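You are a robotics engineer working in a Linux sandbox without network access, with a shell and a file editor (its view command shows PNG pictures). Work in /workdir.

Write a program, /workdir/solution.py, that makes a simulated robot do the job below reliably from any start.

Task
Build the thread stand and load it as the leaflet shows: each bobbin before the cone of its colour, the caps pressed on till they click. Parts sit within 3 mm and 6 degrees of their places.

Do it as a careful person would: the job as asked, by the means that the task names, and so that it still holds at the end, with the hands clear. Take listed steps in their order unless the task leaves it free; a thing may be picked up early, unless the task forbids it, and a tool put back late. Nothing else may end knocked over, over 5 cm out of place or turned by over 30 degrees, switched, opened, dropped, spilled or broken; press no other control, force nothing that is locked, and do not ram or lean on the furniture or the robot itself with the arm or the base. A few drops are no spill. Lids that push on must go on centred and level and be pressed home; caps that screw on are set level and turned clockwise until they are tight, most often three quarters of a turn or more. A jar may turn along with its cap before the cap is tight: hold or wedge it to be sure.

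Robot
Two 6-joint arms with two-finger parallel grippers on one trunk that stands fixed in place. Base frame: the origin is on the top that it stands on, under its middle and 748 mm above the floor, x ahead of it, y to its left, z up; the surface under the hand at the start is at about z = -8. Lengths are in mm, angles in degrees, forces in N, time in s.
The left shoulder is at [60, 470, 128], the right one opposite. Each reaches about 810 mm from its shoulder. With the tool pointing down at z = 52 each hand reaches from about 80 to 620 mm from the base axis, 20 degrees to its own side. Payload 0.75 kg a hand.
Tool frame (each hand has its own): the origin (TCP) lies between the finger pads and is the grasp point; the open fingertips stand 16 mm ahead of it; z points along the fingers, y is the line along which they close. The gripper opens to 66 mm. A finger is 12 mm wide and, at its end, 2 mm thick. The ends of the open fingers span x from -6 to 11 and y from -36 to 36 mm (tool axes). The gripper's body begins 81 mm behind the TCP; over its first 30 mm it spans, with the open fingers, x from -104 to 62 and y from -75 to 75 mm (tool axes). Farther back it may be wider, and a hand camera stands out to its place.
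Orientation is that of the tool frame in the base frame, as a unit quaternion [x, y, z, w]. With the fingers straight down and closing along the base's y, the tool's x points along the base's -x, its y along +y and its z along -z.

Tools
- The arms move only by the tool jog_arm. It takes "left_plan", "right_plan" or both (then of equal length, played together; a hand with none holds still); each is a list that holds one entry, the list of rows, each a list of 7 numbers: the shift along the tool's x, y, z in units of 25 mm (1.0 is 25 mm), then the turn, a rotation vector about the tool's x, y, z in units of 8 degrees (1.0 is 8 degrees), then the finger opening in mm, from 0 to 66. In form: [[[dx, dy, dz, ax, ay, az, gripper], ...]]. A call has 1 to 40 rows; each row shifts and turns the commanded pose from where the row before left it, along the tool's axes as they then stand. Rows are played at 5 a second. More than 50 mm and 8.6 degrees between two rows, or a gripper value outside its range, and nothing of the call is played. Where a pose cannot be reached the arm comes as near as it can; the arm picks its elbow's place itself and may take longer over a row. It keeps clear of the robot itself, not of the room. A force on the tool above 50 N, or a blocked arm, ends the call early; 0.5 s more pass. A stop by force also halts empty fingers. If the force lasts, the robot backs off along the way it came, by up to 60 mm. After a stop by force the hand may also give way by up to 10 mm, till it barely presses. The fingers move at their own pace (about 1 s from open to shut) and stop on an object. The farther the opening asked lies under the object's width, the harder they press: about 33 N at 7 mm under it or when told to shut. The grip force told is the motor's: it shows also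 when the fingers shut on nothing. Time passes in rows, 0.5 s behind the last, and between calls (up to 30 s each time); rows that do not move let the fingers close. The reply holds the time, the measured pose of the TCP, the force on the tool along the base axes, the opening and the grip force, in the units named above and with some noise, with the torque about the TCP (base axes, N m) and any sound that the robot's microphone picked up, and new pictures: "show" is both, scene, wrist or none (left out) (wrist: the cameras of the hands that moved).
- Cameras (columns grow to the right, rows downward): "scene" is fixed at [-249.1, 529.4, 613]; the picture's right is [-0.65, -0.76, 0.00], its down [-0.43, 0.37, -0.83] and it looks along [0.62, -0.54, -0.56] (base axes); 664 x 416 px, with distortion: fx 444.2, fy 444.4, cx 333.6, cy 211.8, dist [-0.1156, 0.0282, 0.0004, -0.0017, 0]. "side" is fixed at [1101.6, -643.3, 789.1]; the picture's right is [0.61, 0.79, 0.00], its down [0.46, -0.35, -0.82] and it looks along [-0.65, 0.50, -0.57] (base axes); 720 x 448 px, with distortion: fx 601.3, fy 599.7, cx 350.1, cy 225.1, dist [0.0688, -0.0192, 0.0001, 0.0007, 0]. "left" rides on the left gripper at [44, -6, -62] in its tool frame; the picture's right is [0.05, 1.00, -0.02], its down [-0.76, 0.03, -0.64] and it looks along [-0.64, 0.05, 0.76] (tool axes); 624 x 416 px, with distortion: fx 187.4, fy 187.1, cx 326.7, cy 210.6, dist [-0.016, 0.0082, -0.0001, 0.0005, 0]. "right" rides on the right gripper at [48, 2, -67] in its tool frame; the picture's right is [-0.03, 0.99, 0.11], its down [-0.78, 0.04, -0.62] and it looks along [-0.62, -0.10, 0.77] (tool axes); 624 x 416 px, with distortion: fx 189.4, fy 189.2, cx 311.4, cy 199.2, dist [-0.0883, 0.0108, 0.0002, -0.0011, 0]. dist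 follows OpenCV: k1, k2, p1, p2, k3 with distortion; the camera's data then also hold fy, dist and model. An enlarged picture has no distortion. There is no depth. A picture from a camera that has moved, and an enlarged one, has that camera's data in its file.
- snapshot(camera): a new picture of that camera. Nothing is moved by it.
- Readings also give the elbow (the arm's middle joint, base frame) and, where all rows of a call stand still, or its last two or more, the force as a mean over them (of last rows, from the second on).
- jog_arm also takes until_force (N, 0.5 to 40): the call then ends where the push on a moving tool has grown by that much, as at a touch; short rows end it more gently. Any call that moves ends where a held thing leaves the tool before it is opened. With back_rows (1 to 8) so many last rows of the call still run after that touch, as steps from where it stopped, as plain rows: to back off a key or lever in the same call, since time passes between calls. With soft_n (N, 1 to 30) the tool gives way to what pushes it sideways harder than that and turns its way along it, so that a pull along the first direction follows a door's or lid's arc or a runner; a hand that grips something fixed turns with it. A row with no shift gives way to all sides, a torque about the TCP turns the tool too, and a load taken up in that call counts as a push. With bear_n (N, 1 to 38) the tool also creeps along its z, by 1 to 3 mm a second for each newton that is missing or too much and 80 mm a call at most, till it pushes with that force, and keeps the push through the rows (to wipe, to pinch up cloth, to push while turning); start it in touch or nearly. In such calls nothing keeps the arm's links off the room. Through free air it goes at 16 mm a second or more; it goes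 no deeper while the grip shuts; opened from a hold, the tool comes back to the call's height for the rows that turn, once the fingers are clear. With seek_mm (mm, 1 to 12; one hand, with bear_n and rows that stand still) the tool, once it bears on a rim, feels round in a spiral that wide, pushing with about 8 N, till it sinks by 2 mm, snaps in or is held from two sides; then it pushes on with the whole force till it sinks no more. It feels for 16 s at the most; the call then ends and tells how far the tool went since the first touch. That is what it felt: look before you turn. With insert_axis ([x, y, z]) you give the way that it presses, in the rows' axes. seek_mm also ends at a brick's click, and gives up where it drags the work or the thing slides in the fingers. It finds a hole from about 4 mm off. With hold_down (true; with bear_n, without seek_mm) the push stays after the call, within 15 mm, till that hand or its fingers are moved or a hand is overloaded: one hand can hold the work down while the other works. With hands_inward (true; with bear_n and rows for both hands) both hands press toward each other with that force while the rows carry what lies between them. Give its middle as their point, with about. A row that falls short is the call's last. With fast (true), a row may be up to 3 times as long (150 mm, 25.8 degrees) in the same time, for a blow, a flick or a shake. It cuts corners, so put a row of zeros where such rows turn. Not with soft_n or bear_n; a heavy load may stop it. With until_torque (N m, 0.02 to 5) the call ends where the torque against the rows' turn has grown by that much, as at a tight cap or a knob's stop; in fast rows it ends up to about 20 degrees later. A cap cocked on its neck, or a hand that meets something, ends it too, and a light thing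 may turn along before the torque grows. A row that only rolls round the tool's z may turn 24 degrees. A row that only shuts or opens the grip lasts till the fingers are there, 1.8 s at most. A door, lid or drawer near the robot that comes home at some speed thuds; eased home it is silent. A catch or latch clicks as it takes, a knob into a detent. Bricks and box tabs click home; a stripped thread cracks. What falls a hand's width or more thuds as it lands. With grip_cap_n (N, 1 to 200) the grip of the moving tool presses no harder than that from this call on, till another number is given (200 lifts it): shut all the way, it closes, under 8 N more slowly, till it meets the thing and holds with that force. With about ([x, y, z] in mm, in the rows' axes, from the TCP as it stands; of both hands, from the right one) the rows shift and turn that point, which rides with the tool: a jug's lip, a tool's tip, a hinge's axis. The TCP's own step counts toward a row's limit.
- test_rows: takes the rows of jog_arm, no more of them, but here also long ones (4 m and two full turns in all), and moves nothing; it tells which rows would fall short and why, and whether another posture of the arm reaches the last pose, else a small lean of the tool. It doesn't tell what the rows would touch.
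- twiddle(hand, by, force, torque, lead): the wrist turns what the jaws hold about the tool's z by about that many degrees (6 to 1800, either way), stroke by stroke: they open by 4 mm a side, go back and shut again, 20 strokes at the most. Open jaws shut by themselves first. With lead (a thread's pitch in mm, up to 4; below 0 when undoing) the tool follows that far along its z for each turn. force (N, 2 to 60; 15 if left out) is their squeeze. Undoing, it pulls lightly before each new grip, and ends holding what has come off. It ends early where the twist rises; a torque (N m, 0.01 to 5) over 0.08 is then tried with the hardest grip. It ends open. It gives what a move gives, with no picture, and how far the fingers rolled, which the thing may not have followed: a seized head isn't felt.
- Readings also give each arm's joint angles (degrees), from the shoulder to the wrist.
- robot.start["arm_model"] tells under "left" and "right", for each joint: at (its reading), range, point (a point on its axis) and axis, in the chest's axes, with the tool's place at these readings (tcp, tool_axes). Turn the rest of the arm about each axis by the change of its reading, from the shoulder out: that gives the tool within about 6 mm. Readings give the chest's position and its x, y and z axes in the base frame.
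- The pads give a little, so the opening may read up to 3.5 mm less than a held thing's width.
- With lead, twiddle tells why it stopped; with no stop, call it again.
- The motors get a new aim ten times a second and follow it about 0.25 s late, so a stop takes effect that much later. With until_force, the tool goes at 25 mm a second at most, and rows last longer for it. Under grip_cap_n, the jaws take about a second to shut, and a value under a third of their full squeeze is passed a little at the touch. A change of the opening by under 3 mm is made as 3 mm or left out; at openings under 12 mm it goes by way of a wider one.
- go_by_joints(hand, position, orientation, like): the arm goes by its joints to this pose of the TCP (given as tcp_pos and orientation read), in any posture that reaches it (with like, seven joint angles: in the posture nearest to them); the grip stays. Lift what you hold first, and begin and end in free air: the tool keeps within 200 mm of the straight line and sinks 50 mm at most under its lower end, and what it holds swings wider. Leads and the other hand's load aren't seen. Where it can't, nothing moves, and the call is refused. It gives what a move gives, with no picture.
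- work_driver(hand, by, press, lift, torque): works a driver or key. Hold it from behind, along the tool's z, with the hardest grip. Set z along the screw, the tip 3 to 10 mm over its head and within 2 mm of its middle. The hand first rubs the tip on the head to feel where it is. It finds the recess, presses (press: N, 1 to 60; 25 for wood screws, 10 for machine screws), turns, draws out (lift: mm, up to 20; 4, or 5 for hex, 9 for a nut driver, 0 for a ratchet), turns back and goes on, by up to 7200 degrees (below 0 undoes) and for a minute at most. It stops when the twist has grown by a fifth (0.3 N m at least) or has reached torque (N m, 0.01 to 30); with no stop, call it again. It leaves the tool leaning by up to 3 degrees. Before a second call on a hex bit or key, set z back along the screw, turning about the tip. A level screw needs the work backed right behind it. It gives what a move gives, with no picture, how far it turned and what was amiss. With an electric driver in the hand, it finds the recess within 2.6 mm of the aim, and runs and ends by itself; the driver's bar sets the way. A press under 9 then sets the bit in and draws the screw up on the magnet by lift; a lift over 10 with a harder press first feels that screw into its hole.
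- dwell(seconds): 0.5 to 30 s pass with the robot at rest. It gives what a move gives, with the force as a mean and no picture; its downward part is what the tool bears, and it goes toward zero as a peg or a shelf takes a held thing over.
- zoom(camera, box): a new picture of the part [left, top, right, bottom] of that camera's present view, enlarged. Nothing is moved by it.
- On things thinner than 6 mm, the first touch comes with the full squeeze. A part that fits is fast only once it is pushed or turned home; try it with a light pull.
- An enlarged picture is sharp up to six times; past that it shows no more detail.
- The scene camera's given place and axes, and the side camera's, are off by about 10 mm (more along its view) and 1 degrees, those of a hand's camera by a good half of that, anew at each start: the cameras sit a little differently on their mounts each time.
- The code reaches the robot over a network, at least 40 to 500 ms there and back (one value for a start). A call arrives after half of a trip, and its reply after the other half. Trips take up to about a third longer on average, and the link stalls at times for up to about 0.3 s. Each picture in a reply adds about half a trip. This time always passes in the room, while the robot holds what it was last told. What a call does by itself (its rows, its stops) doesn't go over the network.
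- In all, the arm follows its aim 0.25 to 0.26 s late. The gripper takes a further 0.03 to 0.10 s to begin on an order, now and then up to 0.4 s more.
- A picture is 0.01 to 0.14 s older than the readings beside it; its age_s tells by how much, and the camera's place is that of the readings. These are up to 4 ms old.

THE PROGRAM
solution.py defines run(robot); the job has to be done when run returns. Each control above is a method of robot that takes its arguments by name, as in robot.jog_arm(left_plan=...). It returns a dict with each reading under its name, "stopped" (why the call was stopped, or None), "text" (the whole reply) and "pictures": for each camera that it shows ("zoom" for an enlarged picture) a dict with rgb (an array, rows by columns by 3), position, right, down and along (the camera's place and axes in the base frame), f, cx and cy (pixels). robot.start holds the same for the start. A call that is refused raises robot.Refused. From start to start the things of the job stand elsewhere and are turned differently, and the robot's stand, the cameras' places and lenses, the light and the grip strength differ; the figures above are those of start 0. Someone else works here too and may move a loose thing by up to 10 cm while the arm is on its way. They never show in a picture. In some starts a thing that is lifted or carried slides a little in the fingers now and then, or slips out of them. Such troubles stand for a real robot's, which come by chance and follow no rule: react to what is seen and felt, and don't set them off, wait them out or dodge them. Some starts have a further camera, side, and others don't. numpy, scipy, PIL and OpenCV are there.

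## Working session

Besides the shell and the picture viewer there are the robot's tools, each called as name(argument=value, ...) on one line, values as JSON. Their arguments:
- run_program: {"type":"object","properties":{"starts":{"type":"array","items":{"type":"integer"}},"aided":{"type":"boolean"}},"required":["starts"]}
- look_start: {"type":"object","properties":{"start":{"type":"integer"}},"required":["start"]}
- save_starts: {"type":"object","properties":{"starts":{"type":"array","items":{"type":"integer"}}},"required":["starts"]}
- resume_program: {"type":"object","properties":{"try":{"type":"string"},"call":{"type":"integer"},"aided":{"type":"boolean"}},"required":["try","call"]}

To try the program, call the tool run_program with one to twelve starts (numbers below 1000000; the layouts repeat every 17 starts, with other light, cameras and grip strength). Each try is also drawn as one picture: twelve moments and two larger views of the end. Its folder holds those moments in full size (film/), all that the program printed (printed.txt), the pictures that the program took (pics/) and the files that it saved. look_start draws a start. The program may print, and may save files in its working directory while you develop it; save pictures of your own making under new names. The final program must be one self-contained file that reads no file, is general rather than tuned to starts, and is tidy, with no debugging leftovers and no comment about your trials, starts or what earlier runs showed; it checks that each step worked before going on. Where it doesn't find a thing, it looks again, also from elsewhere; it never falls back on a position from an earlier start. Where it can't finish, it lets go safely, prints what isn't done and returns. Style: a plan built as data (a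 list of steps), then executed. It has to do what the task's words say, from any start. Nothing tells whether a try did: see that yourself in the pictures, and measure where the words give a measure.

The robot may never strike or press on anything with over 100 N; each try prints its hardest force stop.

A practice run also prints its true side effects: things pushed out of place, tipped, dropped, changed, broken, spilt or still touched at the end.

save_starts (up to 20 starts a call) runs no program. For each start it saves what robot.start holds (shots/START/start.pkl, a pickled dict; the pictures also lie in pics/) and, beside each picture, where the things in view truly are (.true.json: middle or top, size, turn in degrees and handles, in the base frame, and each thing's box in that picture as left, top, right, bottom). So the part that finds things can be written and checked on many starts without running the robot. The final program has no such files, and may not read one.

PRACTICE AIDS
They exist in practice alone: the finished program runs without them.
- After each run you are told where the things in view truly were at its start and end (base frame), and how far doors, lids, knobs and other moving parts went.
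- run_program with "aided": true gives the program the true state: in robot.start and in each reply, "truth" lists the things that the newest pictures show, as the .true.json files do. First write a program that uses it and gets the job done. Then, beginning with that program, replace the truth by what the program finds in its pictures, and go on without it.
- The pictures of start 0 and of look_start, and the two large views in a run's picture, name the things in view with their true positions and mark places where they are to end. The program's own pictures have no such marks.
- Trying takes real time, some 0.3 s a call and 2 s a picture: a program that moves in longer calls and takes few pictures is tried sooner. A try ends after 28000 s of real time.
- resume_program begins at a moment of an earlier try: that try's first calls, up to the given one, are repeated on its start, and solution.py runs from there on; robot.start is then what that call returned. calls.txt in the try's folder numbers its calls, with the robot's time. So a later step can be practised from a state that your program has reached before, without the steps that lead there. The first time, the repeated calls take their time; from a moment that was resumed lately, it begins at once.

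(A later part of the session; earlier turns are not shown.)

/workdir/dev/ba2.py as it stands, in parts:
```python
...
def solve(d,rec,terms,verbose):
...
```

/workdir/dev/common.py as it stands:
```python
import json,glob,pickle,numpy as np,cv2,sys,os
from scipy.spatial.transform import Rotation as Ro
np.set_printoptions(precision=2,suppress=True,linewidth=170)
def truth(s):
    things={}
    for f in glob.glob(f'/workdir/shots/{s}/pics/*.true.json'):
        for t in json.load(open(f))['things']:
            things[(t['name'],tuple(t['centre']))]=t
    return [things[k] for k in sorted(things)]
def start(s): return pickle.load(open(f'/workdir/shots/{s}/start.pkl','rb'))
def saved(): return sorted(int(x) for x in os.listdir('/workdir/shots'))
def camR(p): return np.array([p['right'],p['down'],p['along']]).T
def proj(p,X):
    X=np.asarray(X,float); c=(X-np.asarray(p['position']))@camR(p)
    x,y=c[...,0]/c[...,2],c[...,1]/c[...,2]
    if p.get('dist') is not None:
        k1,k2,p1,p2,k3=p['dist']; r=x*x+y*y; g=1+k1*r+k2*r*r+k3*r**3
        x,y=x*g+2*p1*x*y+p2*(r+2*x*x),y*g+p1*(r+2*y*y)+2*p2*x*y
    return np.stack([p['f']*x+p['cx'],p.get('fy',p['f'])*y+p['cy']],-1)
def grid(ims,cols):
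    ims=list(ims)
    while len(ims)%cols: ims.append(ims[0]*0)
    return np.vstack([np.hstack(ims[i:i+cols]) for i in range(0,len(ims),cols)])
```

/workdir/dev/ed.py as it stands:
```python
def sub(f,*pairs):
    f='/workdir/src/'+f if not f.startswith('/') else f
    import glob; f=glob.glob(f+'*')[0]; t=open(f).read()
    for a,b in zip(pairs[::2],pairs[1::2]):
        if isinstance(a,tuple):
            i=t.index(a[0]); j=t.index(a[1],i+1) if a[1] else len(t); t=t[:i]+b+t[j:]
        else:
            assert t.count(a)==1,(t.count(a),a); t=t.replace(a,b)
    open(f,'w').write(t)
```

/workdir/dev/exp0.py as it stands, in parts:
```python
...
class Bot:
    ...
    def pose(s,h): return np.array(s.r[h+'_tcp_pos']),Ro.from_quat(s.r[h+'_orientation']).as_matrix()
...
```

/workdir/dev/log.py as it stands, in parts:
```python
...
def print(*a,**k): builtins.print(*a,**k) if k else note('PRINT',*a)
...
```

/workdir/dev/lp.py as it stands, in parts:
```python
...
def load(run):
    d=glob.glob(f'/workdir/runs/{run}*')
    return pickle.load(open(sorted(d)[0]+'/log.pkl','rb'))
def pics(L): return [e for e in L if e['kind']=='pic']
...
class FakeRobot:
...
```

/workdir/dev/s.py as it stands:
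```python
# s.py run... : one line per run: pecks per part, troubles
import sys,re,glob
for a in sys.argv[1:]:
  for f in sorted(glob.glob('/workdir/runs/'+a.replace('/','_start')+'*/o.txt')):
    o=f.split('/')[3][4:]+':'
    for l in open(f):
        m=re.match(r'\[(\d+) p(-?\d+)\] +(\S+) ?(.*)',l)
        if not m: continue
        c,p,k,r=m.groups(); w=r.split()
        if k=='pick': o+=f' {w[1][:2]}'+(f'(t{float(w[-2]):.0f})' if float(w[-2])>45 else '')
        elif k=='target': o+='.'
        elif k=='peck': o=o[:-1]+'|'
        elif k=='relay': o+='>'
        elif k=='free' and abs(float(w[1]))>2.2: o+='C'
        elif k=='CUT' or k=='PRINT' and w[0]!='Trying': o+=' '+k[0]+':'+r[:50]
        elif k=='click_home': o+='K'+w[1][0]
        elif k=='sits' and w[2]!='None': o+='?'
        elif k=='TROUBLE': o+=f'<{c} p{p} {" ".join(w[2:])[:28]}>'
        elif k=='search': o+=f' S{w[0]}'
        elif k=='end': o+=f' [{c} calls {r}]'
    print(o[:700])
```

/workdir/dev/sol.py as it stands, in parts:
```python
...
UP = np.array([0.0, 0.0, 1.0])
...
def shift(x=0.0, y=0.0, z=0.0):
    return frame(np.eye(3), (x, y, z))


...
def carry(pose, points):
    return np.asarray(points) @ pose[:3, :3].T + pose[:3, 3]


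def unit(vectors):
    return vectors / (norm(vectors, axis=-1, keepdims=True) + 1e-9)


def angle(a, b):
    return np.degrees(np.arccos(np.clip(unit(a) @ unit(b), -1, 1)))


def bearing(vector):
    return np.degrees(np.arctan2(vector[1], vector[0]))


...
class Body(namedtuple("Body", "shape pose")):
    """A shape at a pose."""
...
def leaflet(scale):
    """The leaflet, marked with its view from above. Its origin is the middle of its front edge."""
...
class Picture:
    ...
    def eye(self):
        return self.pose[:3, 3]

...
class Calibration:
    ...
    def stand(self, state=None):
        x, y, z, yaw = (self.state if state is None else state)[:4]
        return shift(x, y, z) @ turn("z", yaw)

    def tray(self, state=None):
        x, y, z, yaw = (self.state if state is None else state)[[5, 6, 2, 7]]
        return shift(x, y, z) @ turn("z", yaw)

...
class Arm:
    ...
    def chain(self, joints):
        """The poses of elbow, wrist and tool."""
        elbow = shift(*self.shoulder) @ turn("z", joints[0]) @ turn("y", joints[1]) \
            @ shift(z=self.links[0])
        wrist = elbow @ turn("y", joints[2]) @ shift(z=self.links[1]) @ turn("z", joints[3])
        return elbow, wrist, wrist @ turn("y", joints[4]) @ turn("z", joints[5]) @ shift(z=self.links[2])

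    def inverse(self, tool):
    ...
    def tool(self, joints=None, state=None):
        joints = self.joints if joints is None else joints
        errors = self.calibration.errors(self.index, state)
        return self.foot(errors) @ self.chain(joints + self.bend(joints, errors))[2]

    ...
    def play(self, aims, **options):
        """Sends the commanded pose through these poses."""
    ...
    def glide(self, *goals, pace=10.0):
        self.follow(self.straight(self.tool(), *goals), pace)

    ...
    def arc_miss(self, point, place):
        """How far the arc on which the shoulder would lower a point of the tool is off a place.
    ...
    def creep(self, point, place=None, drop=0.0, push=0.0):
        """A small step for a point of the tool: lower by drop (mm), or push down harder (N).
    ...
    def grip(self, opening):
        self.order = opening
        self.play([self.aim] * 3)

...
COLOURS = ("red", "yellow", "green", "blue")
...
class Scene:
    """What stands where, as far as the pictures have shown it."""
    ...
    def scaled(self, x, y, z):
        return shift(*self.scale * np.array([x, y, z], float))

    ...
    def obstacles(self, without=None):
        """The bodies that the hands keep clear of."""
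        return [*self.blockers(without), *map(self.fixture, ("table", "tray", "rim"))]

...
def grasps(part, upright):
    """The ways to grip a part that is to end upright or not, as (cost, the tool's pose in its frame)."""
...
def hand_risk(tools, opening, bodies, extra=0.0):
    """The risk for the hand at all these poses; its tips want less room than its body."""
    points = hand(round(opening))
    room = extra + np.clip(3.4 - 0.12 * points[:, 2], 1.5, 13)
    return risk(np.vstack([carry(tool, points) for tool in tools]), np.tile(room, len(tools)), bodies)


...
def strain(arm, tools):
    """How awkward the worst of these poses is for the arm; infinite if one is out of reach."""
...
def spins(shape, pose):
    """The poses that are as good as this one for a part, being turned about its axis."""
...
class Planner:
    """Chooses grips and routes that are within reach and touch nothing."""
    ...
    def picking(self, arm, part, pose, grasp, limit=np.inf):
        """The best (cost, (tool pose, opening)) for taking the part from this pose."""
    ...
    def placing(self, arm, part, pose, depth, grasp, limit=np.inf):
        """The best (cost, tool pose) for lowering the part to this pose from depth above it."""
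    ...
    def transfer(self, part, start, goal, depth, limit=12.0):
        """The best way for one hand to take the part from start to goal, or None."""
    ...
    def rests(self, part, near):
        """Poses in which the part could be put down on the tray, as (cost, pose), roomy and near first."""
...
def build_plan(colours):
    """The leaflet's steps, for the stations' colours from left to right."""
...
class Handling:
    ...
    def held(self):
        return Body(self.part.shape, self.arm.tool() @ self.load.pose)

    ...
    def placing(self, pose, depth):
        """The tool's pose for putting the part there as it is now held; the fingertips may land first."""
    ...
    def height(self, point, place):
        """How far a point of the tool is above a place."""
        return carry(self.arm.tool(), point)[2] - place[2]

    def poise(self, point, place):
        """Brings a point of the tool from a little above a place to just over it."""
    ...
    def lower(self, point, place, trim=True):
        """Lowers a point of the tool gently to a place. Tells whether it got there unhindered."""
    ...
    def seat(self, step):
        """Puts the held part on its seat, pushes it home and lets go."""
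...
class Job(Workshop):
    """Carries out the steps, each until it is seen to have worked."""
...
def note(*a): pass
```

```bash
cd /workdir
python3 - <<'E'
import re,glob,numpy as np
num=lambda s:[float(x) for x in re.findall(r'-?\d+\.?\d*',s)]
R=[]
for f in sorted(glob.glob('/workdir/runs/020*/o.txt')):
    cur=None
    for l in open(f):
        if ' pick ' in l: cur=None
        if 'went since' in l: went=num(l.split('touch:')[1])[:3]; sank='sank' in l
        if 'SEEK' in l:
            v=num(l.split('SEEK')[1]); cur=dict(run=f[-9:-6],kind=l.split()[3],v=v,went=went,sank=sank); R.append(cur)
        if cur and ' sync ' in l: cur['sync']=num(l.split('sync')[1])
        if cur and ' load ' in l and 'load' not in cur: cur['load']=num(l.split('load')[1])[2:]
        if cur and ' target ' in l and 'st' not in cur: cur['st']=num(l.split('stand')[1])
H=np.hypot
for kind in('bobbin','pin','cone','cap','mast','bar'):
    for cls,sel in(('rim>in',lambda r:r['went'][2]<-2),('rim>x',lambda r:r['v'][6]>-3),('direct',lambda r:r['v'][6]<=-3 and r['went'][2]>=-2)):
        K=[r for r in R if r['kind']==kind and sel(r)]
        if cls=='direct': print(kind,cls,len(K),'off',sorted(round(float(H(*r['v'][1:3])),1) for r in K)); continue
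        print(kind,cls,' '.join('(%.1f t%.0f F%.0f s%s l%s)'%(H(*r['v'][1:3]),r['v'][-1],r['v'][9],'%.0f'%H(*r['st'][:2]) if 'st' in r else '?','%.0f/%.0f'%(np.linalg.norm(r['load'][:3]),np.linalg.norm(r['load'][3:])) if 'load' in r else '?') for r in K))
E
```

```text
bobbin rim>in (3.0 t7 F2 s2 l0/1) (3.0 t10 F2 s3 l0/0) (0.6 t4 F2 s0 l0/1) (0.5 t4 F3 s1 l1/2) (0.7 t8 F-1 s? l?) (2.1 t6 F-2 s2 l1/0) (0.7 t4 F2 s0 l0/1) (0.9 t4 F2 s1 l1/2) (2.5 t7 F2 s3 l0/1) (3.3 t12 F0 s2 l0/0) (1.7 t12 F0 s2 l0/0) (0.9 t3 F-1 s2 l2/11) (2.7 t10 F2 s1 l0/1) (0.8 t4 F4 s? l?) (0.1 t3 F-1 s0 l1/8) (0.7 t4 F2 s0 l0/1) (3.9 t3 F1 s0 l1/1) (1.7 t13 F2 s0 l0/1) (0.5 t3 F-3 s1 l3/15) (3.3 t9 F2 s2 l1/1) (0.2 t6 F3 s? l?) (0.6 t5 F6 s0 l1/4) (2.8 t13 F4 s1 l1/1)
bobbin rim>x (1.9 t18 F8 s1 l0/1)
bobbin direct 20 off [0.1, 0.3, 0.5, 0.5, 0.5, 0.6, 0.6, 0.7, 0.7, 0.8, 0.9, 1.1, 1.4, 2.0, 2.0, 2.4, 2.6, 2.7, 2.7, 3.5]
pin rim>in (2.3 t8 F0 s0 l3/1) (0.5 t5 F-1 s0 l4/1) (2.4 t6 F-3 s0 l5/5) (1.5 t4 F-0 s0 l5/4) (2.4 t12 F6 s0 l5/4) (0.9 t5 F5 s0 l2/0) (0.9 t4 F4 s? l?) (1.1 t4 F2 s0 l7/6) (2.5 t4 F0 s0 l1/1) (0.6 t4 F-0 s0 l2/2) (1.7 t4 F1 s0 l3/3) (0.4 t4 F4 s? l?) (1.1 t4 F3 s0 l2/3) (3.2 t18 F8 s0 l4/2) (1.9 t18 F8 s0 l1/1)
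pin rim>x (3.1 t17 F7 s0 l1/1) (2.3 t18 F6 s0 l2/2) (1.8 t18 F8 s0 l2/1) (3.2 t18 F8 s0 l4/2) (1.9 t18 F8 s0 l1/1)
pin direct 6 off [0.6, 0.7, 0.7, 1.0, 1.2, 2.6]
cone rim>in (2.5 t7 F2 s0 l13/26) (2.6 t13 F3 s1 l1/0) (3.0 t9 F-0 s0 l0/0) (2.4 t13 F2 s0 l2/3) (0.9 t13 F1 s? l?)
cone rim>x (2.7 t17 F10 s1 l1/1)
cone direct 17 off [0.0, 0.1, 0.4, 0.4, 0.6, 0.7, 0.8, 0.9, 1.0, 1.1, 1.6, 2.0, 2.1, 2.2, 2.4, 2.5, 2.7]
cap rim>in (2.7 t5 F-1 s0 l0/0) (0.6 t5 F-0 s? l?) (1.0 t5 F4 s0 l0/0) (1.9 t6 F6 s0 l0/1) (1.0 t8 F5 s? l?) (0.7 t8 F2 s0 l0/0) (1.4 t6 F1 s0 l1/0) (2.2 t14 F3 s0 l0/0) (0.9 t6 F2 s? l?) (0.7 t6 F4 s0 l0/0) (1.8 t6 F6 s0 l0/1) (0.5 t6 F4 s0 l1/0) (1.4 t6 F5 s0 l0/0) (1.1 t5 F4 s? l?)
cap rim>x (3.0 t18 F6 s0 l0/1) (3.8 t18 F11 s0 l0/0) (3.9 t17 F6 s0 l1/0) (3.2 t17 F7 s0 l1/0)
cap direct 6 off [0.4, 0.8, 1.6, 1.6, 1.7, 2.2]
mast rim>in (2.9 t4 F4 s0 l1/1) (2.7 t6 F3 s0 l2/2) (3.6 t4 F3 s0 l2/2) (2.4 t19 F8 s3 l2/0) (0.7 t7 F0 s? l?) (0.3 t19 F7 s0 l3/1) (1.0 t18 F9 s0 l5/4) (0.1 t19 F9 s1 l6/1) (2.9 t18 F8 s0 l9/12) (0.5 t12 F0 s? l?)
mast rim>x 
mast direct 13 off [0.1, 0.1, 0.5, 0.7, 0.8, 0.9, 1.1, 1.4, 1.9, 2.0, 2.4, 2.9, 3.8]
bar rim>in (2.1 t10 F-2 s0 l0/1)
bar rim>x (2.3 t18 F10 s0 l1/0) (3.3 t17 F10 s0 l1/0) (0.9 t18 F7 s0 l2/0) (2.1 t18 F11 s0 l1/0) (2.6 t18 F7 s0 l0/0) (2.0 t18 F8 s0 l0/0)
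bar direct 12 off [0.0, 0.2, 0.3, 0.4, 0.4, 0.6, 0.7, 0.7, 1.0, 1.1, 1.8, 2.2]
```

```bash
cd /workdir && cat > solution.py <<'E'
import numpy as np
np.set_printoptions(precision=1,suppress=True,linewidth=200)
def run(robot):
    f=open('o.txt','w')
    def jog(rows,**k):
        r=robot.jog_arm(left_plan=[[[*(np.array(x)/[25,25,25,8,8,8]).tolist(),66] for x in rows]],**k); return np.array(r['left_tcp_pos'])
    Z=np.zeros(6)
    jog([[0,0,10,0,0,0]]*10); p=jog([Z]*3)
    for ax,amps in((0,(.05,.1,.2,.4,.8,1.6)),(5,(.05,.2,.8,3))):
        for a in amps:
            d=np.eye(6)[ax]*a; P=[p]
            for k in range(7): p=jog([d,-d,Z]); P.append(p)
            p=jog([Z]*3)
            print(ax,a,'rms',(np.diff(P,axis=0)**2).mean(0).__pow__(.5).round(2).tolist(),'after',p-P[-1],file=f,flush=True)
E
```

```text
(no output)
```

run_program(starts=[121], aided=true)

```text
start 121: the program ran to its end; ended at 101 s after 82 calls; force stops 0; side effects: none; picture: runs/021_start121/film.png
truly, at the start (base frame, mm): thread stand base middle [367.0, 9.0, 41.0], turned -89.0 degrees; spool pin middle [360.0, 392.0, 41.0], turned 114.0 degrees; red thread cone middle [442.0, -190.0, 31.0], turned -89.0 degrees; red bobbin middle [246.0, -309.0, 6.0], turned 58.0 degrees; spool pin middle [476.0, 377.0, 41.0], turned -175.0 degrees; yellow thread cone middle [368.0, -191.0, 31.0], turned -89.0 degrees; yellow bobbin middle [362.0, -260.0, 6.0], turned 171.0 degrees; spool pin middle [378.0, 209.0, 48.0], turned -46.0 degrees; green thread cone middle [440.0, -299.0, 31.0], turned 120.0 degrees; green bobbin middle [276.0, -203.0, 6.0], turned -80.0 degrees; spool pin middle [438.0, 209.0, 48.0], turned -126.0 degrees; blue thread cone middle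 [569.0, -255.0, 26.0], turned 41.0 degrees; blue bobbin middle [283.0, -327.0, 6.0], turned 7.0 degrees; mast rod middle [407.0, 327.0, 49.0], turned 127.0 degrees; thread guide bar middle [250.0, 8.0, 7.0], turned -89.0 degrees; spool cap middle [309.0, 324.0, 9.0], turned -4.0 degrees
truly, at the end (base frame, mm): thread stand base middle [367.0, 9.0, 41.0], turned -89.0 degrees; spool pin middle [360.0, 392.0, 41.0], turned 114.0 degrees; red thread cone middle [442.0, -190.0, 31.0], turned -89.0 degrees; red bobbin middle [246.0, -309.0, 6.0], turned 58.0 degrees; spool pin middle [476.0, 377.0, 41.0], turned -175.0 degrees; yellow thread cone middle [368.0, -191.0, 31.0], turned -89.0 degrees; yellow bobbin middle [362.0, -260.0, 6.0], turned 171.0 degrees; spool pin middle [378.0, 209.0, 48.0], turned -46.0 degrees; green thread cone middle [440.0, -299.0, 31.0], turned 120.0 degrees; green bobbin middle [276.0, -203.0, 6.0], turned -80.0 degrees; spool pin middle [438.0, 209.0, 48.0], turned -126.0 degrees; blue thread cone middle [569.0, -255.0, 26.0], turned 41.0 degrees; blue bobbin middle [283.0, -327.0, 6.0], turned 7.0 degrees; mast rod middle [407.0, 327.0, 49.0], turned 127.0 degrees; thread guide bar middle [250.0, 8.0, 7.0], turned -89.0 degrees; spool cap middle [309.0, 324.0, 9.0], turned -4.0 degrees
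```

```bash
cd /workdir; cat runs/021*/o.txt
```

```text
0 0.05 rms [0.04, 0.08, 0.11] after [0. 0. 0.]
0 0.1 rms [0.3, 0.34, 0.42] after [0. 0. 0.]
0 0.2 rms [0.26, 0.26, 0.08] after [0. 0. 0.]
0 0.4 rms [0.0, 0.04, 0.0] after [0. 0. 0.]
0 0.8 rms [0.0, 0.0, 0.0] after [0. 0. 0.]
0 1.6 rms [0.08, 0.08, 0.08] after [0. 0. 0.]
5 0.05 rms [0.0, 0.05, 0.0] after [0. 0. 0.]
5 0.2 rms [0.04, 0.05, 0.0] after [0. 0. 0.]
5 0.8 rms [0.19, 0.19, 0.0] after [0. 0. 0.]
5 3 rms [0.33, 0.41, 0.08] after [ 0.1 -0.2  0. ]
```

```bash
cd /workdir
for s in 121 131; do awk '/ pick /{k=$5} k=="pin"' runs/020_start$s/o.txt | grep "SEEK\|sync\|load\|went" | cut -c1-130 | sed 's/the [a-z]* tool went since the first touch/went/' | head -17; done; awk '/ pick /{k=$5} k=="mast"' runs/020_start134/o.txt | grep "SEEK\|load\|went" | cut -c1-130 | sed 's/the [a-z]* tool went since the first touch/went/' | head -16; grep -h "  press 30" runs/019*/o.txt | cut -d']' -f2- | tr '\n' ' '
```

```text
[243 p57]   load 0.95 107 [1.0 0.6 -0.2 0.2 -1.7 -0.0]
[247 p57]    !! ['went: [1.0, -0.7, -11.8]', 'stopped in row 3 (left hand): it sank and bears 
[247 p57] SEEK pin 0 [-1.3 -0.7 1.1] [2.5 -4.0 -12.7] F [-6.1 11.9 -0.3] t 3.60
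[249 p57]   sync [2.6 -3.6 -10.1] [-7.6 15.0 -1.5]
[253 p59]   load 0.93 107 [-4.7 -0.6 -0.3 -0.2 3.6 0.0]
[257 p59]    !! ['went: [-3.3, 2.6, -13.2]', 'stopped in row 3 (left hand): it sank and bears 
[257 p59] SEEK pin 2 [2.2 -1.0 1.7] [2.0 -4.8 -13.3] F [-5.7 12.7 5.9] t 12.40
[259 p59]   sync [2.1 -4.6 -12.7] [-2.9 7.5 1.7]
[263 p61]   load 0.92 112 [-4.5 0.4 0.8 0.3 4.1 -0.0]
[267 p61]    !! ['went: [-1.5, 0.8, -12.9]', 'stopped in row 3 (left hand): it sank and bears 
[267 p61] SEEK pin 0 [0.8 0.4 4.3] [1.4 -2.8 -12.8] F [-1.0 -0.4 4.6] t 5.40
[269 p61]   sync [0.9 -2.2 -12.3] [-2.5 2.3 -1.8]
[273 p63]   load 0.94 111 [-2.2 0.3 0.4 -0.0 0.1 -0.0]
[277 p63]    !! ['went: [-0.4, 0.2, -1.4]']
[277 p63] SEEK pin 3 [-2.2 1.3 2.8] [0.1 -1.1 -13.9] F [0.4 1.9 6.0] t 18.40
[279 p63]   sync [0.4 -0.7 -13.0] [-0.8 0.3 -2.8]
[283 p65]   load 0.91 114 [-0.4 -0.5 1.4 -0.1 0.8 0.0]
[257 p59]   load 0.94 101 [0.6 -0.5 0.2 -0.5 -0.1 0.0]
[261 p59]    !! ['went: [1.1, -2.1, -11.5]', 'stopped in row 3 (left hand): it sank and bears 
[261 p59] SEEK pin 0 [-0.7 -0.8 2.9] [2.1 -7.1 -12.8] F [-3.4 8.3 1.9] t 4.20
[263 p59]   sync [2.0 -7.1 -12.8] [-4.2 9.0 2.3]
[267 p61]   load 0.94 107 [-7.4 0.6 0.5 0.2 5.9 0.0]
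[271 p61]    !! ['went: [1.3, 0.6, -12.9]', 'stopped in row 3 (left hand): it sank and bears a
[271 p61] SEEK pin 2 [-2.5 0.1 2.3] [1.4 -3.5 -12.8] F [-1.5 3.0 0.4] t 4.20
[273 p61]   sync [1.4 -3.5 -12.8] [-1.0 4.0 0.2]
[277 p63]   load 0.93 107 [-1.2 -0.6 0.3 -0.1 0.6 0.0]
[281 p63]    !! ['went: [-0.5, 0.0, -12.2]', 'stopped in row 3 (left hand): it sank and bears 
[281 p63] SEEK pin 0 [0.3 -0.5 1.7] [1.0 -3.7 -13.2] F [-0.3 2.1 -0.2] t 3.80
[283 p63]   sync [1.0 -3.7 -13.2] [-1.4 3.8 -1.7]
[287 p65]   load 0.91 107 [-2.3 0.0 0.4 -0.3 2.4 0.0]
[291 p65]    !! ['went: [-0.5, 1.1, -1.8]']
[291 p65] SEEK pin 3 [1.9 1.3 4.2] [3.0 -1.5 -1.5] F [-0.9 0.7 6.1] t 17.60
[293 p65]   sync [2.7 -0.5 -1.2] [-1.9 3.3 -1.0]
[297 p67]   load 0.91 107 [1.1 0.5 1.8 0.5 -1.6 -0.0]
[468 p103]   load 0.75 127 [-1.0 -0.0 0.9 -0.2 -1.6 -0.0]
[472 p103]    !! ['went: [-0.2, -0.4, -2.9]']
[472 p103] SEEK mast 0 [-0.1 -0.3 2.5] [1.6 -1.3 -24.3] F [4.1 -4.3 6.6] t 18.70
[478 p105]   load 0.75 131 [0.6 -0.5 3.1 -0.5 -1.2 -0.0]
[482 p105]    !! ['went: [-1.9, 2.5, -4.6]']
[482 p105] SEEK mast 2 [0.3 1.0 2.6] [0.3 0.7 -6.9] F [1.5 -3.8 9.0] t 17.50
[488 p107]   load 0.78 126 [-2.6 -0.4 4.6 0.0 3.7 0.1]
[492 p107]    !! ['went: [2.6, -3.0, -4.2]']
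[492 p107] SEEK mast 0 [0.1 0.1 2.3] [3.8 -4.7 -25.6] F [-2.2 1.9 8.6] t 18.90
[498 p109]   load 0.73 127 [-3.1 0.0 4.9 -0.6 0.6 -0.0]
[502 p109]    !! ['went: [3.5, -3.5, -4.4]']
[502 p109] SEEK mast 3 [-2.5 1.5 1.9] [2.7 -4.2 -6.5] F [-0.6 -1.4 8.1] t 17.70
[508 p111]   load 0.76 148 [-7.1 0.1 4.8 0.8 11.6 0.3]
[511 p113]   load 0.76 145 [1.5 0.1 -0.8 -0.1 -1.7 -0.1]
[515 p113]    !! ['went: [3.0, -4.0, -5.1]', 'stopped in row 3 (left hand): it sank and bears 
[515 p113] SEEK mast 0 [-0.3 0.4 1.2] [4.6 -6.5 -25.8] F [2.4 -1.4 0.4] t 11.70
    press 30 9.40 [0.4 -0.1 -0.1]     press 30 12.50 [0.3 -0.2 -0.2]     press 30 10.40 [0.5 -0.1 -0.7]     press 30 9.10 [0.6 -0.4 -0.6]     press 30 9.70 [-0.8 1.2 -1.8]     press 30 11.50 [0.2 -0.1 -0.8]     press 30 9.50 [0.2 -0.1 0.5]     press 30 10.30 [0.0 -0.0 0.6]     press 30 9.40 [0.2 -0.5 0.6]     press 30 7.90 [0.3 -0.0 0.4]     press 30 9.10 [0.0 -0.0 -0.2]     press 30 12.70 [0.1 -0.5 -0.0]     press 30 11.50 [0.4 -0.1 -0.3]     press 30 8.60 [0.2 0.4 0.7]     press 30 10.10 [-2.2 1.1 -2.1]     press 30 9.20 [0.9 1.9 -1.8]     press 30 10.60 [-0.0 0.0 0.9]     press 30 12.70 [1.2 -1.7 1.2]     press 30 11.80 [0.8 -0.3 0.6]     press 30 12.00 [0.0 -0.0 0.8]     press 30 8.20 [0.3 -0.9 0.0]     press 30 13.00 [0.1 1.1 0.0]     press 30 10.50 [-0.6 0.5 -1.8]     press 30 11.00 [0.7 0.9 -0.7]     press 30 9.60 [1.0 -1.3 0.3]     press 30 9.90 [-0.3 -0.2 -0.0]     press 30 14.00 [0.3 -0.1 -0.4]     press 30 10.80 [0.3 -0.2 0.1]     press 30 10.60 [-0.6 0.7 -1.8]     press 30 13.50 [0.0 0.4 -0.7] 
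```

```bash
cd /workdir/dev && python3 - <<'E'
from ed import sub
sub('30',('    def creep(self','    def grip(self'),'''    def trim(self, point, move):
        """The turns of two joints near the wrist that shift the arc of a point of the tool sideways."""
        effects, turns = self.arc_miss(point, point)[1], np.zeros(6)
        used = [3, 4 if norm(effects[:, 4]) > 1.3 else 2]
        shares = np.linalg.solve(unit(effects[:, used].T).T, move)
        turns[used] = (shares + 0.3 * np.sign(shares)) * (abs(shares) > 0.2) / norm(effects[:, used], axis=0)
        return turns

    def creep(self, point, place=None, drop=0.0, push=0.0):
        """A small step for a point of the tool: lower by drop (mm), or push down harder (N).

        The shoulder alone lowers it, so that no other joint sticks and slips on the way, while
        the wrist trims its arc toward a place.
        """
        aim, levers = self.inverse(self.aim), self.levers(point)
        if drop > 0:
            aim[1] = max(aim[1], self.joints[1] + self.lead[1, 1] - 0.5) - drop / levers[2, 1]
        aim -= np.degrees(push * np.degrees(levers[2]) / 1000 / self.STIFFNESS)
        if place is not None:
            miss = self.arc_miss(point, place)[0]
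            aim += self.trim(point, 0.6 * miss / max(1, norm(miss) / 2))
        self.play([self.chain(aim)[2]] * 2)

    def wiggle(self, point, radius):
        """Circles with a point of the tool, so that a part that bears on a rim can slide in."""
        sizes = radius * np.sin(np.linspace(0.4, np.pi, 14))
        aims = [self.inverse(self.aim) + self.trim(point, size * np.array([np.cos(k), np.sin(k)]))
                for k, size in enumerate(sizes)]
        self.play([self.chain(aim)[2] for aim in aims])

''')
sub('60',('    def poise(self','    @property\n    def thrust'),'''    def poise(self, point, place):
        """Brings a point of the tool from a little above a place to just over it."""
        arm, forces = self.arm, [self.arm.force[2]]
        for count in range(30):
            gap, miss = self.height(point, place), norm(arm.arc_miss(point, place)[0])
            forces += [arm.force[2]] * bool(gap > 2.5)
            if gap < 1 or gap < 4 and miss < 0.4 + 0.03 * count:
                break
            arm.creep(point, place, np.clip(gap - 3 - min(miss, 2), 0, 4))
        note("    poise", count, gap, arm.arc_miss(point, place)[0], arm.force, max(forces))
        self.unloaded = max(forces)

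''',
'''        self.lower(foot, mouth - 3.5 * UP, trim=False)
        note("  peck", self.held.pose[:3, 3] - mouth, self.thrust, angle(self.held.pose[:3, 2], UP))
        if self.height(foot, mouth) > -2.8:
            arm.glide(shift(z=20) @ arm.tool())
            return False
''','''        for radius in (0, 2, 3.5):
            if radius:
                arm.wiggle(foot, radius)
            self.lower(foot, mouth - 3.5 * UP, trim=False)
            note("  wiggle" if radius else "  peck", self.held.pose[:3, 3] - mouth, self.thrust, angle(self.held.pose[:3, 2], UP))
            if self.height(foot, mouth) < -2.8:
                break
        else:
            arm.glide(shift(z=20) @ arm.tool())
            return False
''')
E
sed -i "s/        elif k=='relay'/        elif k=='wiggle': o+='w'\n        elif k=='relay'/" s.py
sed -n '/^\[22[0-9] /,$p' ../runs/019_start126/o.txt | grep -v "off\|push\|PRINT" | cut -c1-170 | head -24; cat t10.py; python3 - <<'E'
import cv2,glob,numpy as np
f=sorted(glob.glob('/workdir/runs/019_start126/film/*')); print(f[-3:])
cv2.imwrite('/tmp/a.png',cv2.imread('/workdir/runs/019_start126/film.png')[-520:])
E
```

```text
[220 p49]   home [0.6 -1.1 1.2] False
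[224 p50]   sits grey pin None 0.89 [-0.0 0.2 0.8 0.3 -0.3 0.0]
[226 p51] pick grey pin left 0.01 0.93 [0.2 0.6 0.9] tilt 15.00 True
[229 p51]   at [0.6 0.8 0.4]
[232 p51]    !! ['heard: thud', 'stopped in row 8 (left hand): the held thing left the tool; the commanded pose is now the measured one']
[232 p51] TROUBLE grey pin stopped in row 8 (left hand): the held thing left the tool
[233 p51] search 2 ['grey pin']
[241 p55] found grey pin 0.84 0.94 [17.5 156.3 -3.8] -0.11
[243 p56] pick grey pin left 0.01 0.91 [0.5 0.6 1.6] tilt 15.00 True
[246 p56]   at [-0.3 0.6 -0.9]
[251 p58]   load 0.94 94 [0.0 0.4 0.0 0.1 0.4 -0.0]
[251 p58]   target 0.98 62 [0.1 0.1 0.5] stand True [-0.5 -0.3 0.1]
[270 p58]     poise 18 -1.32 [0.1 -0.0] [1.0 -2.6 0.9]
[272 p58]   peck [-0.8 1.1 -4.0] -1.00 1.36
[278 p59]   load 0.96 95 [-0.4 0.1 0.6 0.1 0.2 -0.0]
[278 p59]   miss [0.1 0.1 0.9] 1.82
[279 p59]    press 30 12.70 [1.2 -1.7 1.2]
[281 p59]   home [1.3 -1.7 1.4] False
[285 p60]   sits grey pin None 0.92 [0.2 0.5 0.6 0.1 -0.3 0.0]
[286 p60] end cpu 519 t 585 mem 350
# offline: identify on logged pictures, then plan the whole job
from t2 import *
def one(run):
    L,cal,A,sc,P=setup(run); t0=time.time()
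    job=Job(FakeRobot(L[0]['r'])); job.calibration=cal; job.arms=list(A.values()); job.scene=sc; job.planner=Planner(sc,job.arms)
    f=f'/tmp/parts{run}.pkl'
    if os.path.exists(f):
        poses,ls,lp_=pickle.load(open(f,'rb')); sc.leaflet=Body(leaflet(ls),lp_)
        for p,q in zip(sc.parts,poses): p.pose=q
    else:
        sh,m=max([(s,seek(P['leaflet'][0],Body(s,sc.leaflet.pose),140,24)) for s in map(leaflet,np.arange(.9,1.08,.015))],key=lambda e:e[1].support*e[1].count); sc.leaflet=Body(sh,m.pose)
        def no(*a,**k): raise Trouble('x')
        job.aim_at=no; pp=P['survey']+P['cal']
        job.identify(pp,sc.tiles((-150,-90),(-30,30)),{'bar'})
        job.identify(pp,np.vstack([sc.tiles((-200,330),ys) for ys in((130,520),(-520,-130))]),set(HOLDS)-{'bar'})
        pickle.dump(([p.pose for p in sc.parts],sh.scale,m.pose),open(f,'wb'))
    o=f'{run[-3:]} {time.time()-t0:.0f}s missing {[str(p) for p in sc.parts if p.pose is None]}\n  '; t0=time.time()
    job.search=lambda *a:None
    for step in build_plan(COLOURS):
        for k in range(3):
            try: part,tr,rest=job.choose(step)
            except Trouble as t: o+=f' {step.kind[:3]}:{str(t)[:9]}!'; break
            tilt=(180-angle(tr.grasp[:3,2],UP))*(1 if tr.grasp[2,0]<0 else -1)
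            o+=f" {step.kind[:2]}{'L' if abs(part.pose[2,2])<.8 else ''}:{tr.arm.name[0]}{tilt:.0f}/{tr.cost:.1f}"
            if rest is None: part.seat=sc.scaled(*step.seat); break
            part.pose=rest; o+='>'
    import resource
    return o+f' {time.time()-t0:.0f}s mem {resource.getrusage(0).ru_maxrss//1024}'
if __name__=='__main__':
    for o in Pool(2).imap(one,[r for r in RUNS if len(sys.argv)<2 or r[-3:] in sys.argv]): print(o,flush=True)
['/workdir/runs/019_start126/film/09_396s.png', '/workdir/runs/019_start126/film/10_490s.png', '/workdir/runs/019_start126/film/11_585s.png']
```

View /tmp/a.png

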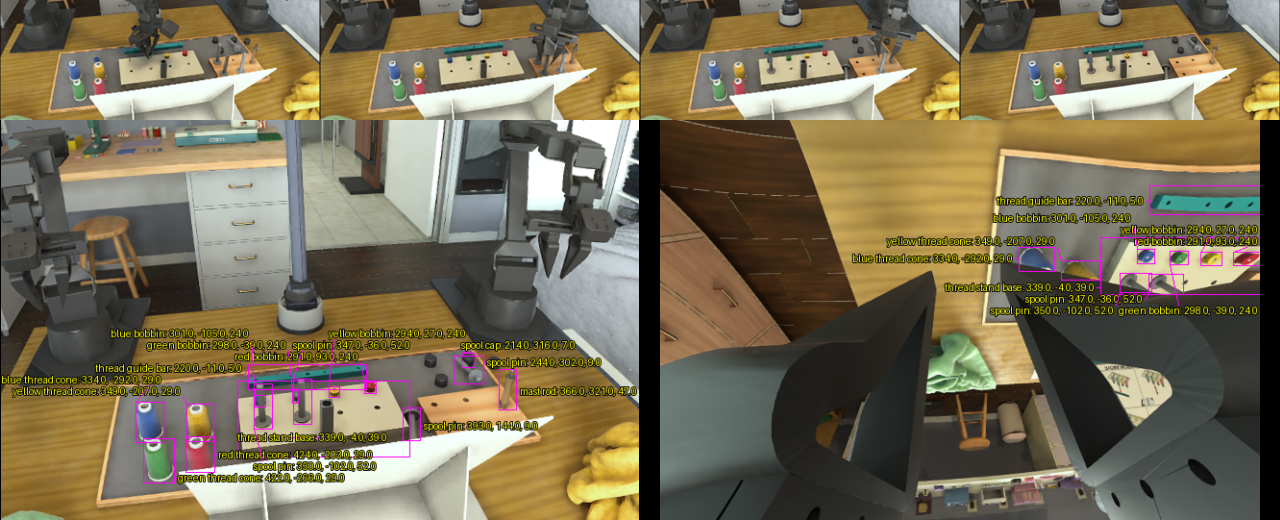

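```bash
cd /workdir/dev && cat >> lp.py <<'E'
def rebuild(run,no):
    """the job as it stood at a logged picture"""
    L=load(run.replace('/','_start')); e=pics(L)[no]; job=Job(FakeRobot(L[0]['r'])); cal=job.calibration
    cal.state,cal.covariance,cal.scale=e['state'].copy(),e['cov'].copy(),e['scale']; sc=job.scene=Scene(cal); job.planner=Planner(sc,job.arms)
    sc.leaflet=Body(leaflet(cal.scale),e['leaflet'])
    for p,(a,b) in zip(sc.parts,e['parts']): p.pose,p.seat=a,b
    return L,job
E
cat > d1.py <<'E'
from lp import *
import time
L,job=rebuild('019/126',60); sc,pl=job.scene,job.planner; cal=job.calibration
step=build_plan(COLOURS)[6]; seat=cal.stand()@sc.scaled(*step.seat); arm=job.arms[0]
names={id(v):k for k,v in sc.shapes.items()}
for part in [p for p in sc.parts if p.kind=='pin' and p.seat is None]:
    print((inv(cal.tray())@part.pose)[:3,2:].T.round(2))
    for c,g in grasps(part,True):
        t=(180-angle(g[:3,2],UP))*(1 if g[2,0]<0 else -1)
        if abs(t)<40: continue
        cost,pick=pl.picking(arm,part,part.pose,g)
        print(' h%.0f t%.0f %.1f/%.1f'%(carry(g,(3.5,0,6))[2],t,cost,pl.placing(arm,part,seat,14,g)[0]),end='')
    print()
    for c,rest in pl.rests(part,seat[:3,3]):
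        t0=time.time(); a=pl.transfer(part,rest,seat,14); b=pl.transfer(part,part.pose,rest,0)
        print('  %.1f'%c,carry(inv(cal.tray())@rest,part.shape.middle)[:2].round(),'%.0f'%bearing(rest[:3,2]),a and round(a.cost,1),b and round(b.cost,1),'%.0fs'%(time.time()-t0),end=';')
    print()
E
python3 d1.py
```

```text
[[  0.96  -0.26  -0.11]
 [ 17.54 156.31  -3.76]]
 h72 t-95 inf/inf h72 t-85 inf/inf h72 t-75 inf/inf h72 t-65 inf/0.6 h72 t-55 inf/0.5 h72 t-45 inf/0.4 h72 t45 inf/0.6 h72 t55 inf/0.8 h72 t65 inf/0.9 h72 t75 inf/1.1 h72 t85 inf/2.7 h72 t95 inf/inf h55 t-95 inf/inf h55 t-85 inf/inf h55 t-75 inf/inf h55 t-65 inf/3.3 h55 t-55 inf/0.5 h55 t-45 inf/0.4 h55 t45 inf/0.6 h55 t55 inf/0.8 h55 t65 inf/1.0 h55 t75 inf/1.8 h55 t85 inf/inf h55 t95 inf/inf h41 t-95 inf/inf h41 t-85 inf/inf h41 t-75 inf/inf h41 t-65 inf/inf h41 t-55 inf/0.5 h41 t-45 inf/0.4 h41 t45 inf/0.6 h41 t55 inf/0.8 h41 t65 inf/1.1 h41 t75 inf/5.5 h41 t85 inf/inf h41 t95 inf/inf
  4.0 [ -94. -207.] 0 0.0 None 1s;  1.0 [ -94. -207.] 0 None None 2s;  1.0 [ -94. -207.] 45 None None 1s;  1.0 [ -94. -207.] 90 7.0 None 2s;  1.0 [ -94. -207.] 135 5.8 None 1s;  1.0 [ -94. -207.] 180 8.1 None 1s;  1.0 [ -94. -207.] -135 10.1 None 1s;  1.0 [ -94. -207.] -90 None None 2s;  1.0 [ -94. -207.] -45 None None 2s;  4.0 [-94. 188.] 0 0.0 None 1s;  1.0 [-94. 188.] 0 11.5 None 2s;  1.0 [-94. 188.] 45 None None 2s;  1.0 [-94. 188.] 90 6.6 None 2s;  1.0 [-94. 188.] 135 10.6 None 1s;  1.0 [-94. 188.] 180 8.2 None 1s;  1.0 [-94. 188.] -135 5.8 None 1s;  1.0 [-94. 188.] -90 8.5 None 2s;  1.0 [-94. 188.] -45 None None 1s;  4.4 [ -94. -283.] 0 0.0 None 1s;  1.4 [ -94. -283.] 0 None None 1s;  1.4 [ -94. -283.] 45 None None 1s;  1.4 [ -94. -283.] 90 8.2 None 1s;  1.4 [ -94. -283.] 135 5.8 None 1s;  1.4 [ -94. -283.] 180 8.5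 None 0s;  1.4 [ -94. -283.] -135 None None 1s;  1.4 [ -94. -283.] -90 8.3 None 1s;  1.4 [ -94. -283.] -45 None None 1s;
[[ -0.99  -0.05  -0.12]
 [-32.01 311.19  -6.64]]
 h72 t-95 inf/inf h72 t-85 inf/inf h72 t-75 inf/inf h72 t-65 inf/0.7 h72 t-55 inf/0.5 h72 t-45 inf/0.4 h72 t45 inf/0.6 h72 t55 inf/0.8 h72 t65 inf/0.9 h72 t75 inf/1.1 h72 t85 inf/3.0 h72 t95 inf/inf h55 t-95 inf/inf h55 t-85 inf/inf h55 t-75 inf/inf h55 t-65 inf/3.3 h55 t-55 inf/0.5 h55 t-45 inf/0.4 h55 t45 inf/0.6 h55 t55 inf/0.8 h55 t65 inf/1.0 h55 t75 inf/1.8 h55 t85 inf/inf h55 t95 inf/inf h41 t-95 inf/inf h41 t-85 inf/inf h41 t-75 inf/inf h41 t-65 inf/inf h41 t-55 inf/0.6 h41 t-45 inf/0.4 h41 t45 inf/0.6 h41 t55 inf/0.8 h41 t65 inf/1.1 h41 t75 inf/5.5 h41 t85 inf/inf h41 t95 inf/inf
  4.0 [ -94. -207.] 0 0.0 None 1s;  1.0 [ -94. -207.] 0 None None 2s;  1.0 [ -94. -207.] 45 None None 2s;  1.0 [ -94. -207.] 90 7.0 None 2s;  1.0 [ -94. -207.] 135 5.8 None 1s;  1.0 [ -94. -207.] 180 8.1 None 1s;  1.0 [ -94. -207.] -135 10.1 None 1s;  1.0 [ -94. -207.] -90 None None 2s;  1.0 [ -94. -207.] -45 None None 2s;  4.0 [-94. 188.] 0 0.0 None 1s;  1.0 [-94. 188.] 0 11.6 None 2s;  1.0 [-94. 188.] 45 None None 2s;  1.0 [-94. 188.] 90 6.7 None 2s;  1.0 [-94. 188.] 135 10.6 None 2s;  1.0 [-94. 188.] 180 8.2 None 1s;  1.0 [-94. 188.] -135 5.9 None 1s;  1.0 [-94. 188.] -90 8.5 None 2s;  1.0 [-94. 188.] -45 None None 2s;  4.4 [ -94. -283.] 0 0.0 None 1s;  1.4 [ -94. -283.] 0 None None 2s;  1.4 [ -94. -283.] 45 None None 1s;  1.4 [ -94. -283.] 90 8.2 None 1s;  1.4 [ -94. -283.] 135 5.8 None 1s;  1.4 [ -94. -283.] 180 8.5 None 0s;  1.4 [ -94. -283.] -135 None None 1s;  1.4 [ -94. -283.] -90 8.3 None 1s;  1.4 [ -94. -283.] -45 None None 2s;
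```

```bash
cd /workdir/dev && cat > d1.py <<'E'
from lp import *
import time
L,job=rebuild('019/126',60); sc,pl=job.scene,job.planner; cal=job.calibration
step=build_plan(COLOURS)[6]; seat=cal.stand()@sc.scaled(*step.seat); arm=job.arms[0]
names={id(v):k for k,v in sc.shapes.items()}
for part in [p for p in sc.parts if p.kind=='pin' and p.seat is None]:
    for c,g in grasps(part,False):
        t=(180-angle(g[:3,2],UP))*(1 if g[2,0]<0 else -1)
        if abs(t-85)>1: continue
        for sp in spins(part.shape,part.pose):
            T=sp@g
            if T[2,2]>-.5: continue
            print('h%.0f'%carry(g,(3.5,0,6))[2],'str %.1f'%strain(arm,[T]),[(w,names.get(id(b.shape)),round(float(hand_risk([T],w,[b])),2)) for w in (22,12) for b in sc.obstacles(part) if hand_risk([T],w,[b])>0])
E
python3 d1.py
```

```text
h72 str 0.0 [(22, None, 0.92), (22, 'tray', 4.22), (12, None, 0.92), (12, 'tray', 4.22)]
h72 str 0.1 [(22, None, 4.01), (22, 'table', 0.15), (22, 'tray', 7.67), (12, None, 4.01), (12, 'tray', 7.54)]
h72 str 0.6 [(22, None, 0.06), (22, 'table', 0.15), (22, 'tray', 7.67), (12, None, 0.06), (12, 'tray', 7.54)]
h55 str 0.0 [(22, 'stand', 7.49), (22, 'tray', 0.72), (12, 'stand', 3.92), (12, 'tray', 0.72)]
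h55 str 0.1 [(22, 'stand', 8.82), (22, None, 0.74), (22, 'tray', 7.92), (12, 'stand', 5.14), (12, None, 0.74), (12, 'tray', 3.31)]
h55 str 0.3 [(22, 'stand', 7.03), (22, 'tray', 7.92), (12, 'stand', 4.97), (12, 'tray', 3.31)]
h41 str 0.0 [(22, 'stand', 9.25), (12, 'stand', 1.95)]
h41 str 0.1 [(22, 'stand', 20.02), (22, 'tray', 4.07), (12, 'stand', 2.55), (12, 'tray', 0.78)]
h41 str 0.2 [(22, 'stand', 10.95), (22, 'tray', 4.07), (12, 'stand', 3.84), (12, 'tray', 0.78)]
h72 str 0.4 [(22, 'cap', 3.66), (22, 'table', 1.25), (22, 'tray', 6.2), (12, 'cap', 1.96), (12, 'table', 1.25), (12, 'tray', 6.2)]
h72 str 0.4 [(22, 'cap', 4.43), (22, 'table', 10.33), (22, 'tray', 4.03), (12, 'cap', 1.88), (12, 'table', 4.34), (12, 'tray', 7.24)]
h72 str 3.4 [(22, 'cap', 4.02), (22, 'table', 10.33), (22, 'tray', 4.03), (12, 'cap', 2.34), (12, 'table', 4.34), (12, 'tray', 7.24)]
h55 str 0.4 [(22, 'cap', 1.81), (22, 'tray', 5.26), (12, 'cap', 1.75), (12, 'tray', 5.26)]
h55 str 0.4 [(22, 'cap', 1.2), (22, 'table', 3.25), (22, 'tray', 5.98), (12, 'cap', 0.44), (12, 'table', 0.45), (12, 'tray', 8.21)]
h55 str 3.2 [(22, 'cap', 2.43), (22, 'table', 3.25), (22, 'tray', 5.98), (12, 'cap', 2.13), (12, 'table', 0.45), (12, 'tray', 8.21)]
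h41 str 0.4 [(22, 'tray', 5.65), (12, 'tray', 5.65)]
h41 str 0.4 [(22, 'table', 0.5), (22, 'tray', 8.02), (12, 'tray', 5.88)]
h41 str 3.5 [(22, 'cap', 0.15), (22, 'table', 0.5), (22, 'tray', 8.02), (12, 'cap', 0.09), (12, 'tray', 5.88)]
```

```bash
cd /workdir && for f in runs/01[359]*/o.txt runs/020*/o.txt; do echo -n "${f:5:12}:$(grep -c ' pick ' $f)p/$(grep -c '!!.*left the tool' $f)d/$(grep -c 'thud' $f)t "; done; echo; python3 - <<'E'
import re,glob,numpy as np
num=lambda s:[float(x) for x in re.findall(r'-?\d+\.?\d*',s)]
for f in sorted(glob.glob('/workdir/runs/01[359]*/o.txt')+glob.glob('/workdir/runs/020*/o.txt')):
    first=False;o=''
    for l in open(f):
        if ' pick ' in l: first=l.split()[4]
        if first and ' load ' in l:
            v=num(l.split('load')[1])[-6:]
            if np.linalg.norm(v[:3])>3 or np.linalg.norm(v[3:])>4: o+=f' {first}{v}'
            first=False
    if o: print(f[14:26],o)
E
grep -B3 '!!.*left the tool' runs/01[35]*/o.txt | cut -c1-200 | head
```

```text
013_start102:18p/0d/0t 013_start107:18p/0d/0t 013_start110:18p/0d/0t 015_start119:4p/0d/0t 015_start120:16p/0d/0t 015_start121:1p/0d/0t 015_start122:0p/0d/0t 015_start123:18p/0d/0t 015_start126:0p/0d/0t 015_start131:0p/0d/0t 015_start134:17p/0d/0t 019_start119:18p/0d/0t 019_start121:32p/0d/0t 019_start122:20p/0d/0t 019_start126:7p/1d/1t 019_start131:22p/0d/0t 019_start134:19p/0d/0t 020_start119:7p/0d/0t 020_start121:7p/0d/0t 020_start131:8p/0d/0t 020_start134:7p/0d/0t 
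015_start123  bar[0.1, 1.0, 3.0, -0.1, -0.0, -0.1]
019_start121  cone[-0.3, 0.4, -3.6, 0.9, 1.7, -0.0] cap[-2.0, 0.6, -4.2, -0.0, 2.2, -0.1]
019_start131  bobbin[-2.7, 0.3, 4.0, 1.2, 2.5, -0.1]
019_start134  cone[-2.9, -0.2, -1.5, -0.1, 1.2, 0.0]
020_start119  pin[-4.0, -0.0, 1.5, -0.1, -3.2, -0.0]
020_start131  bobbin[0.8, -0.1, 3.3, 1.3, 0.8, 0.3] mast[2.2, -0.2, 3.5, -0.6, -2.0, -0.0]
020_start134  pin[-0.1, -0.1, 3.0, -0.1, 1.0, 0.0]
```

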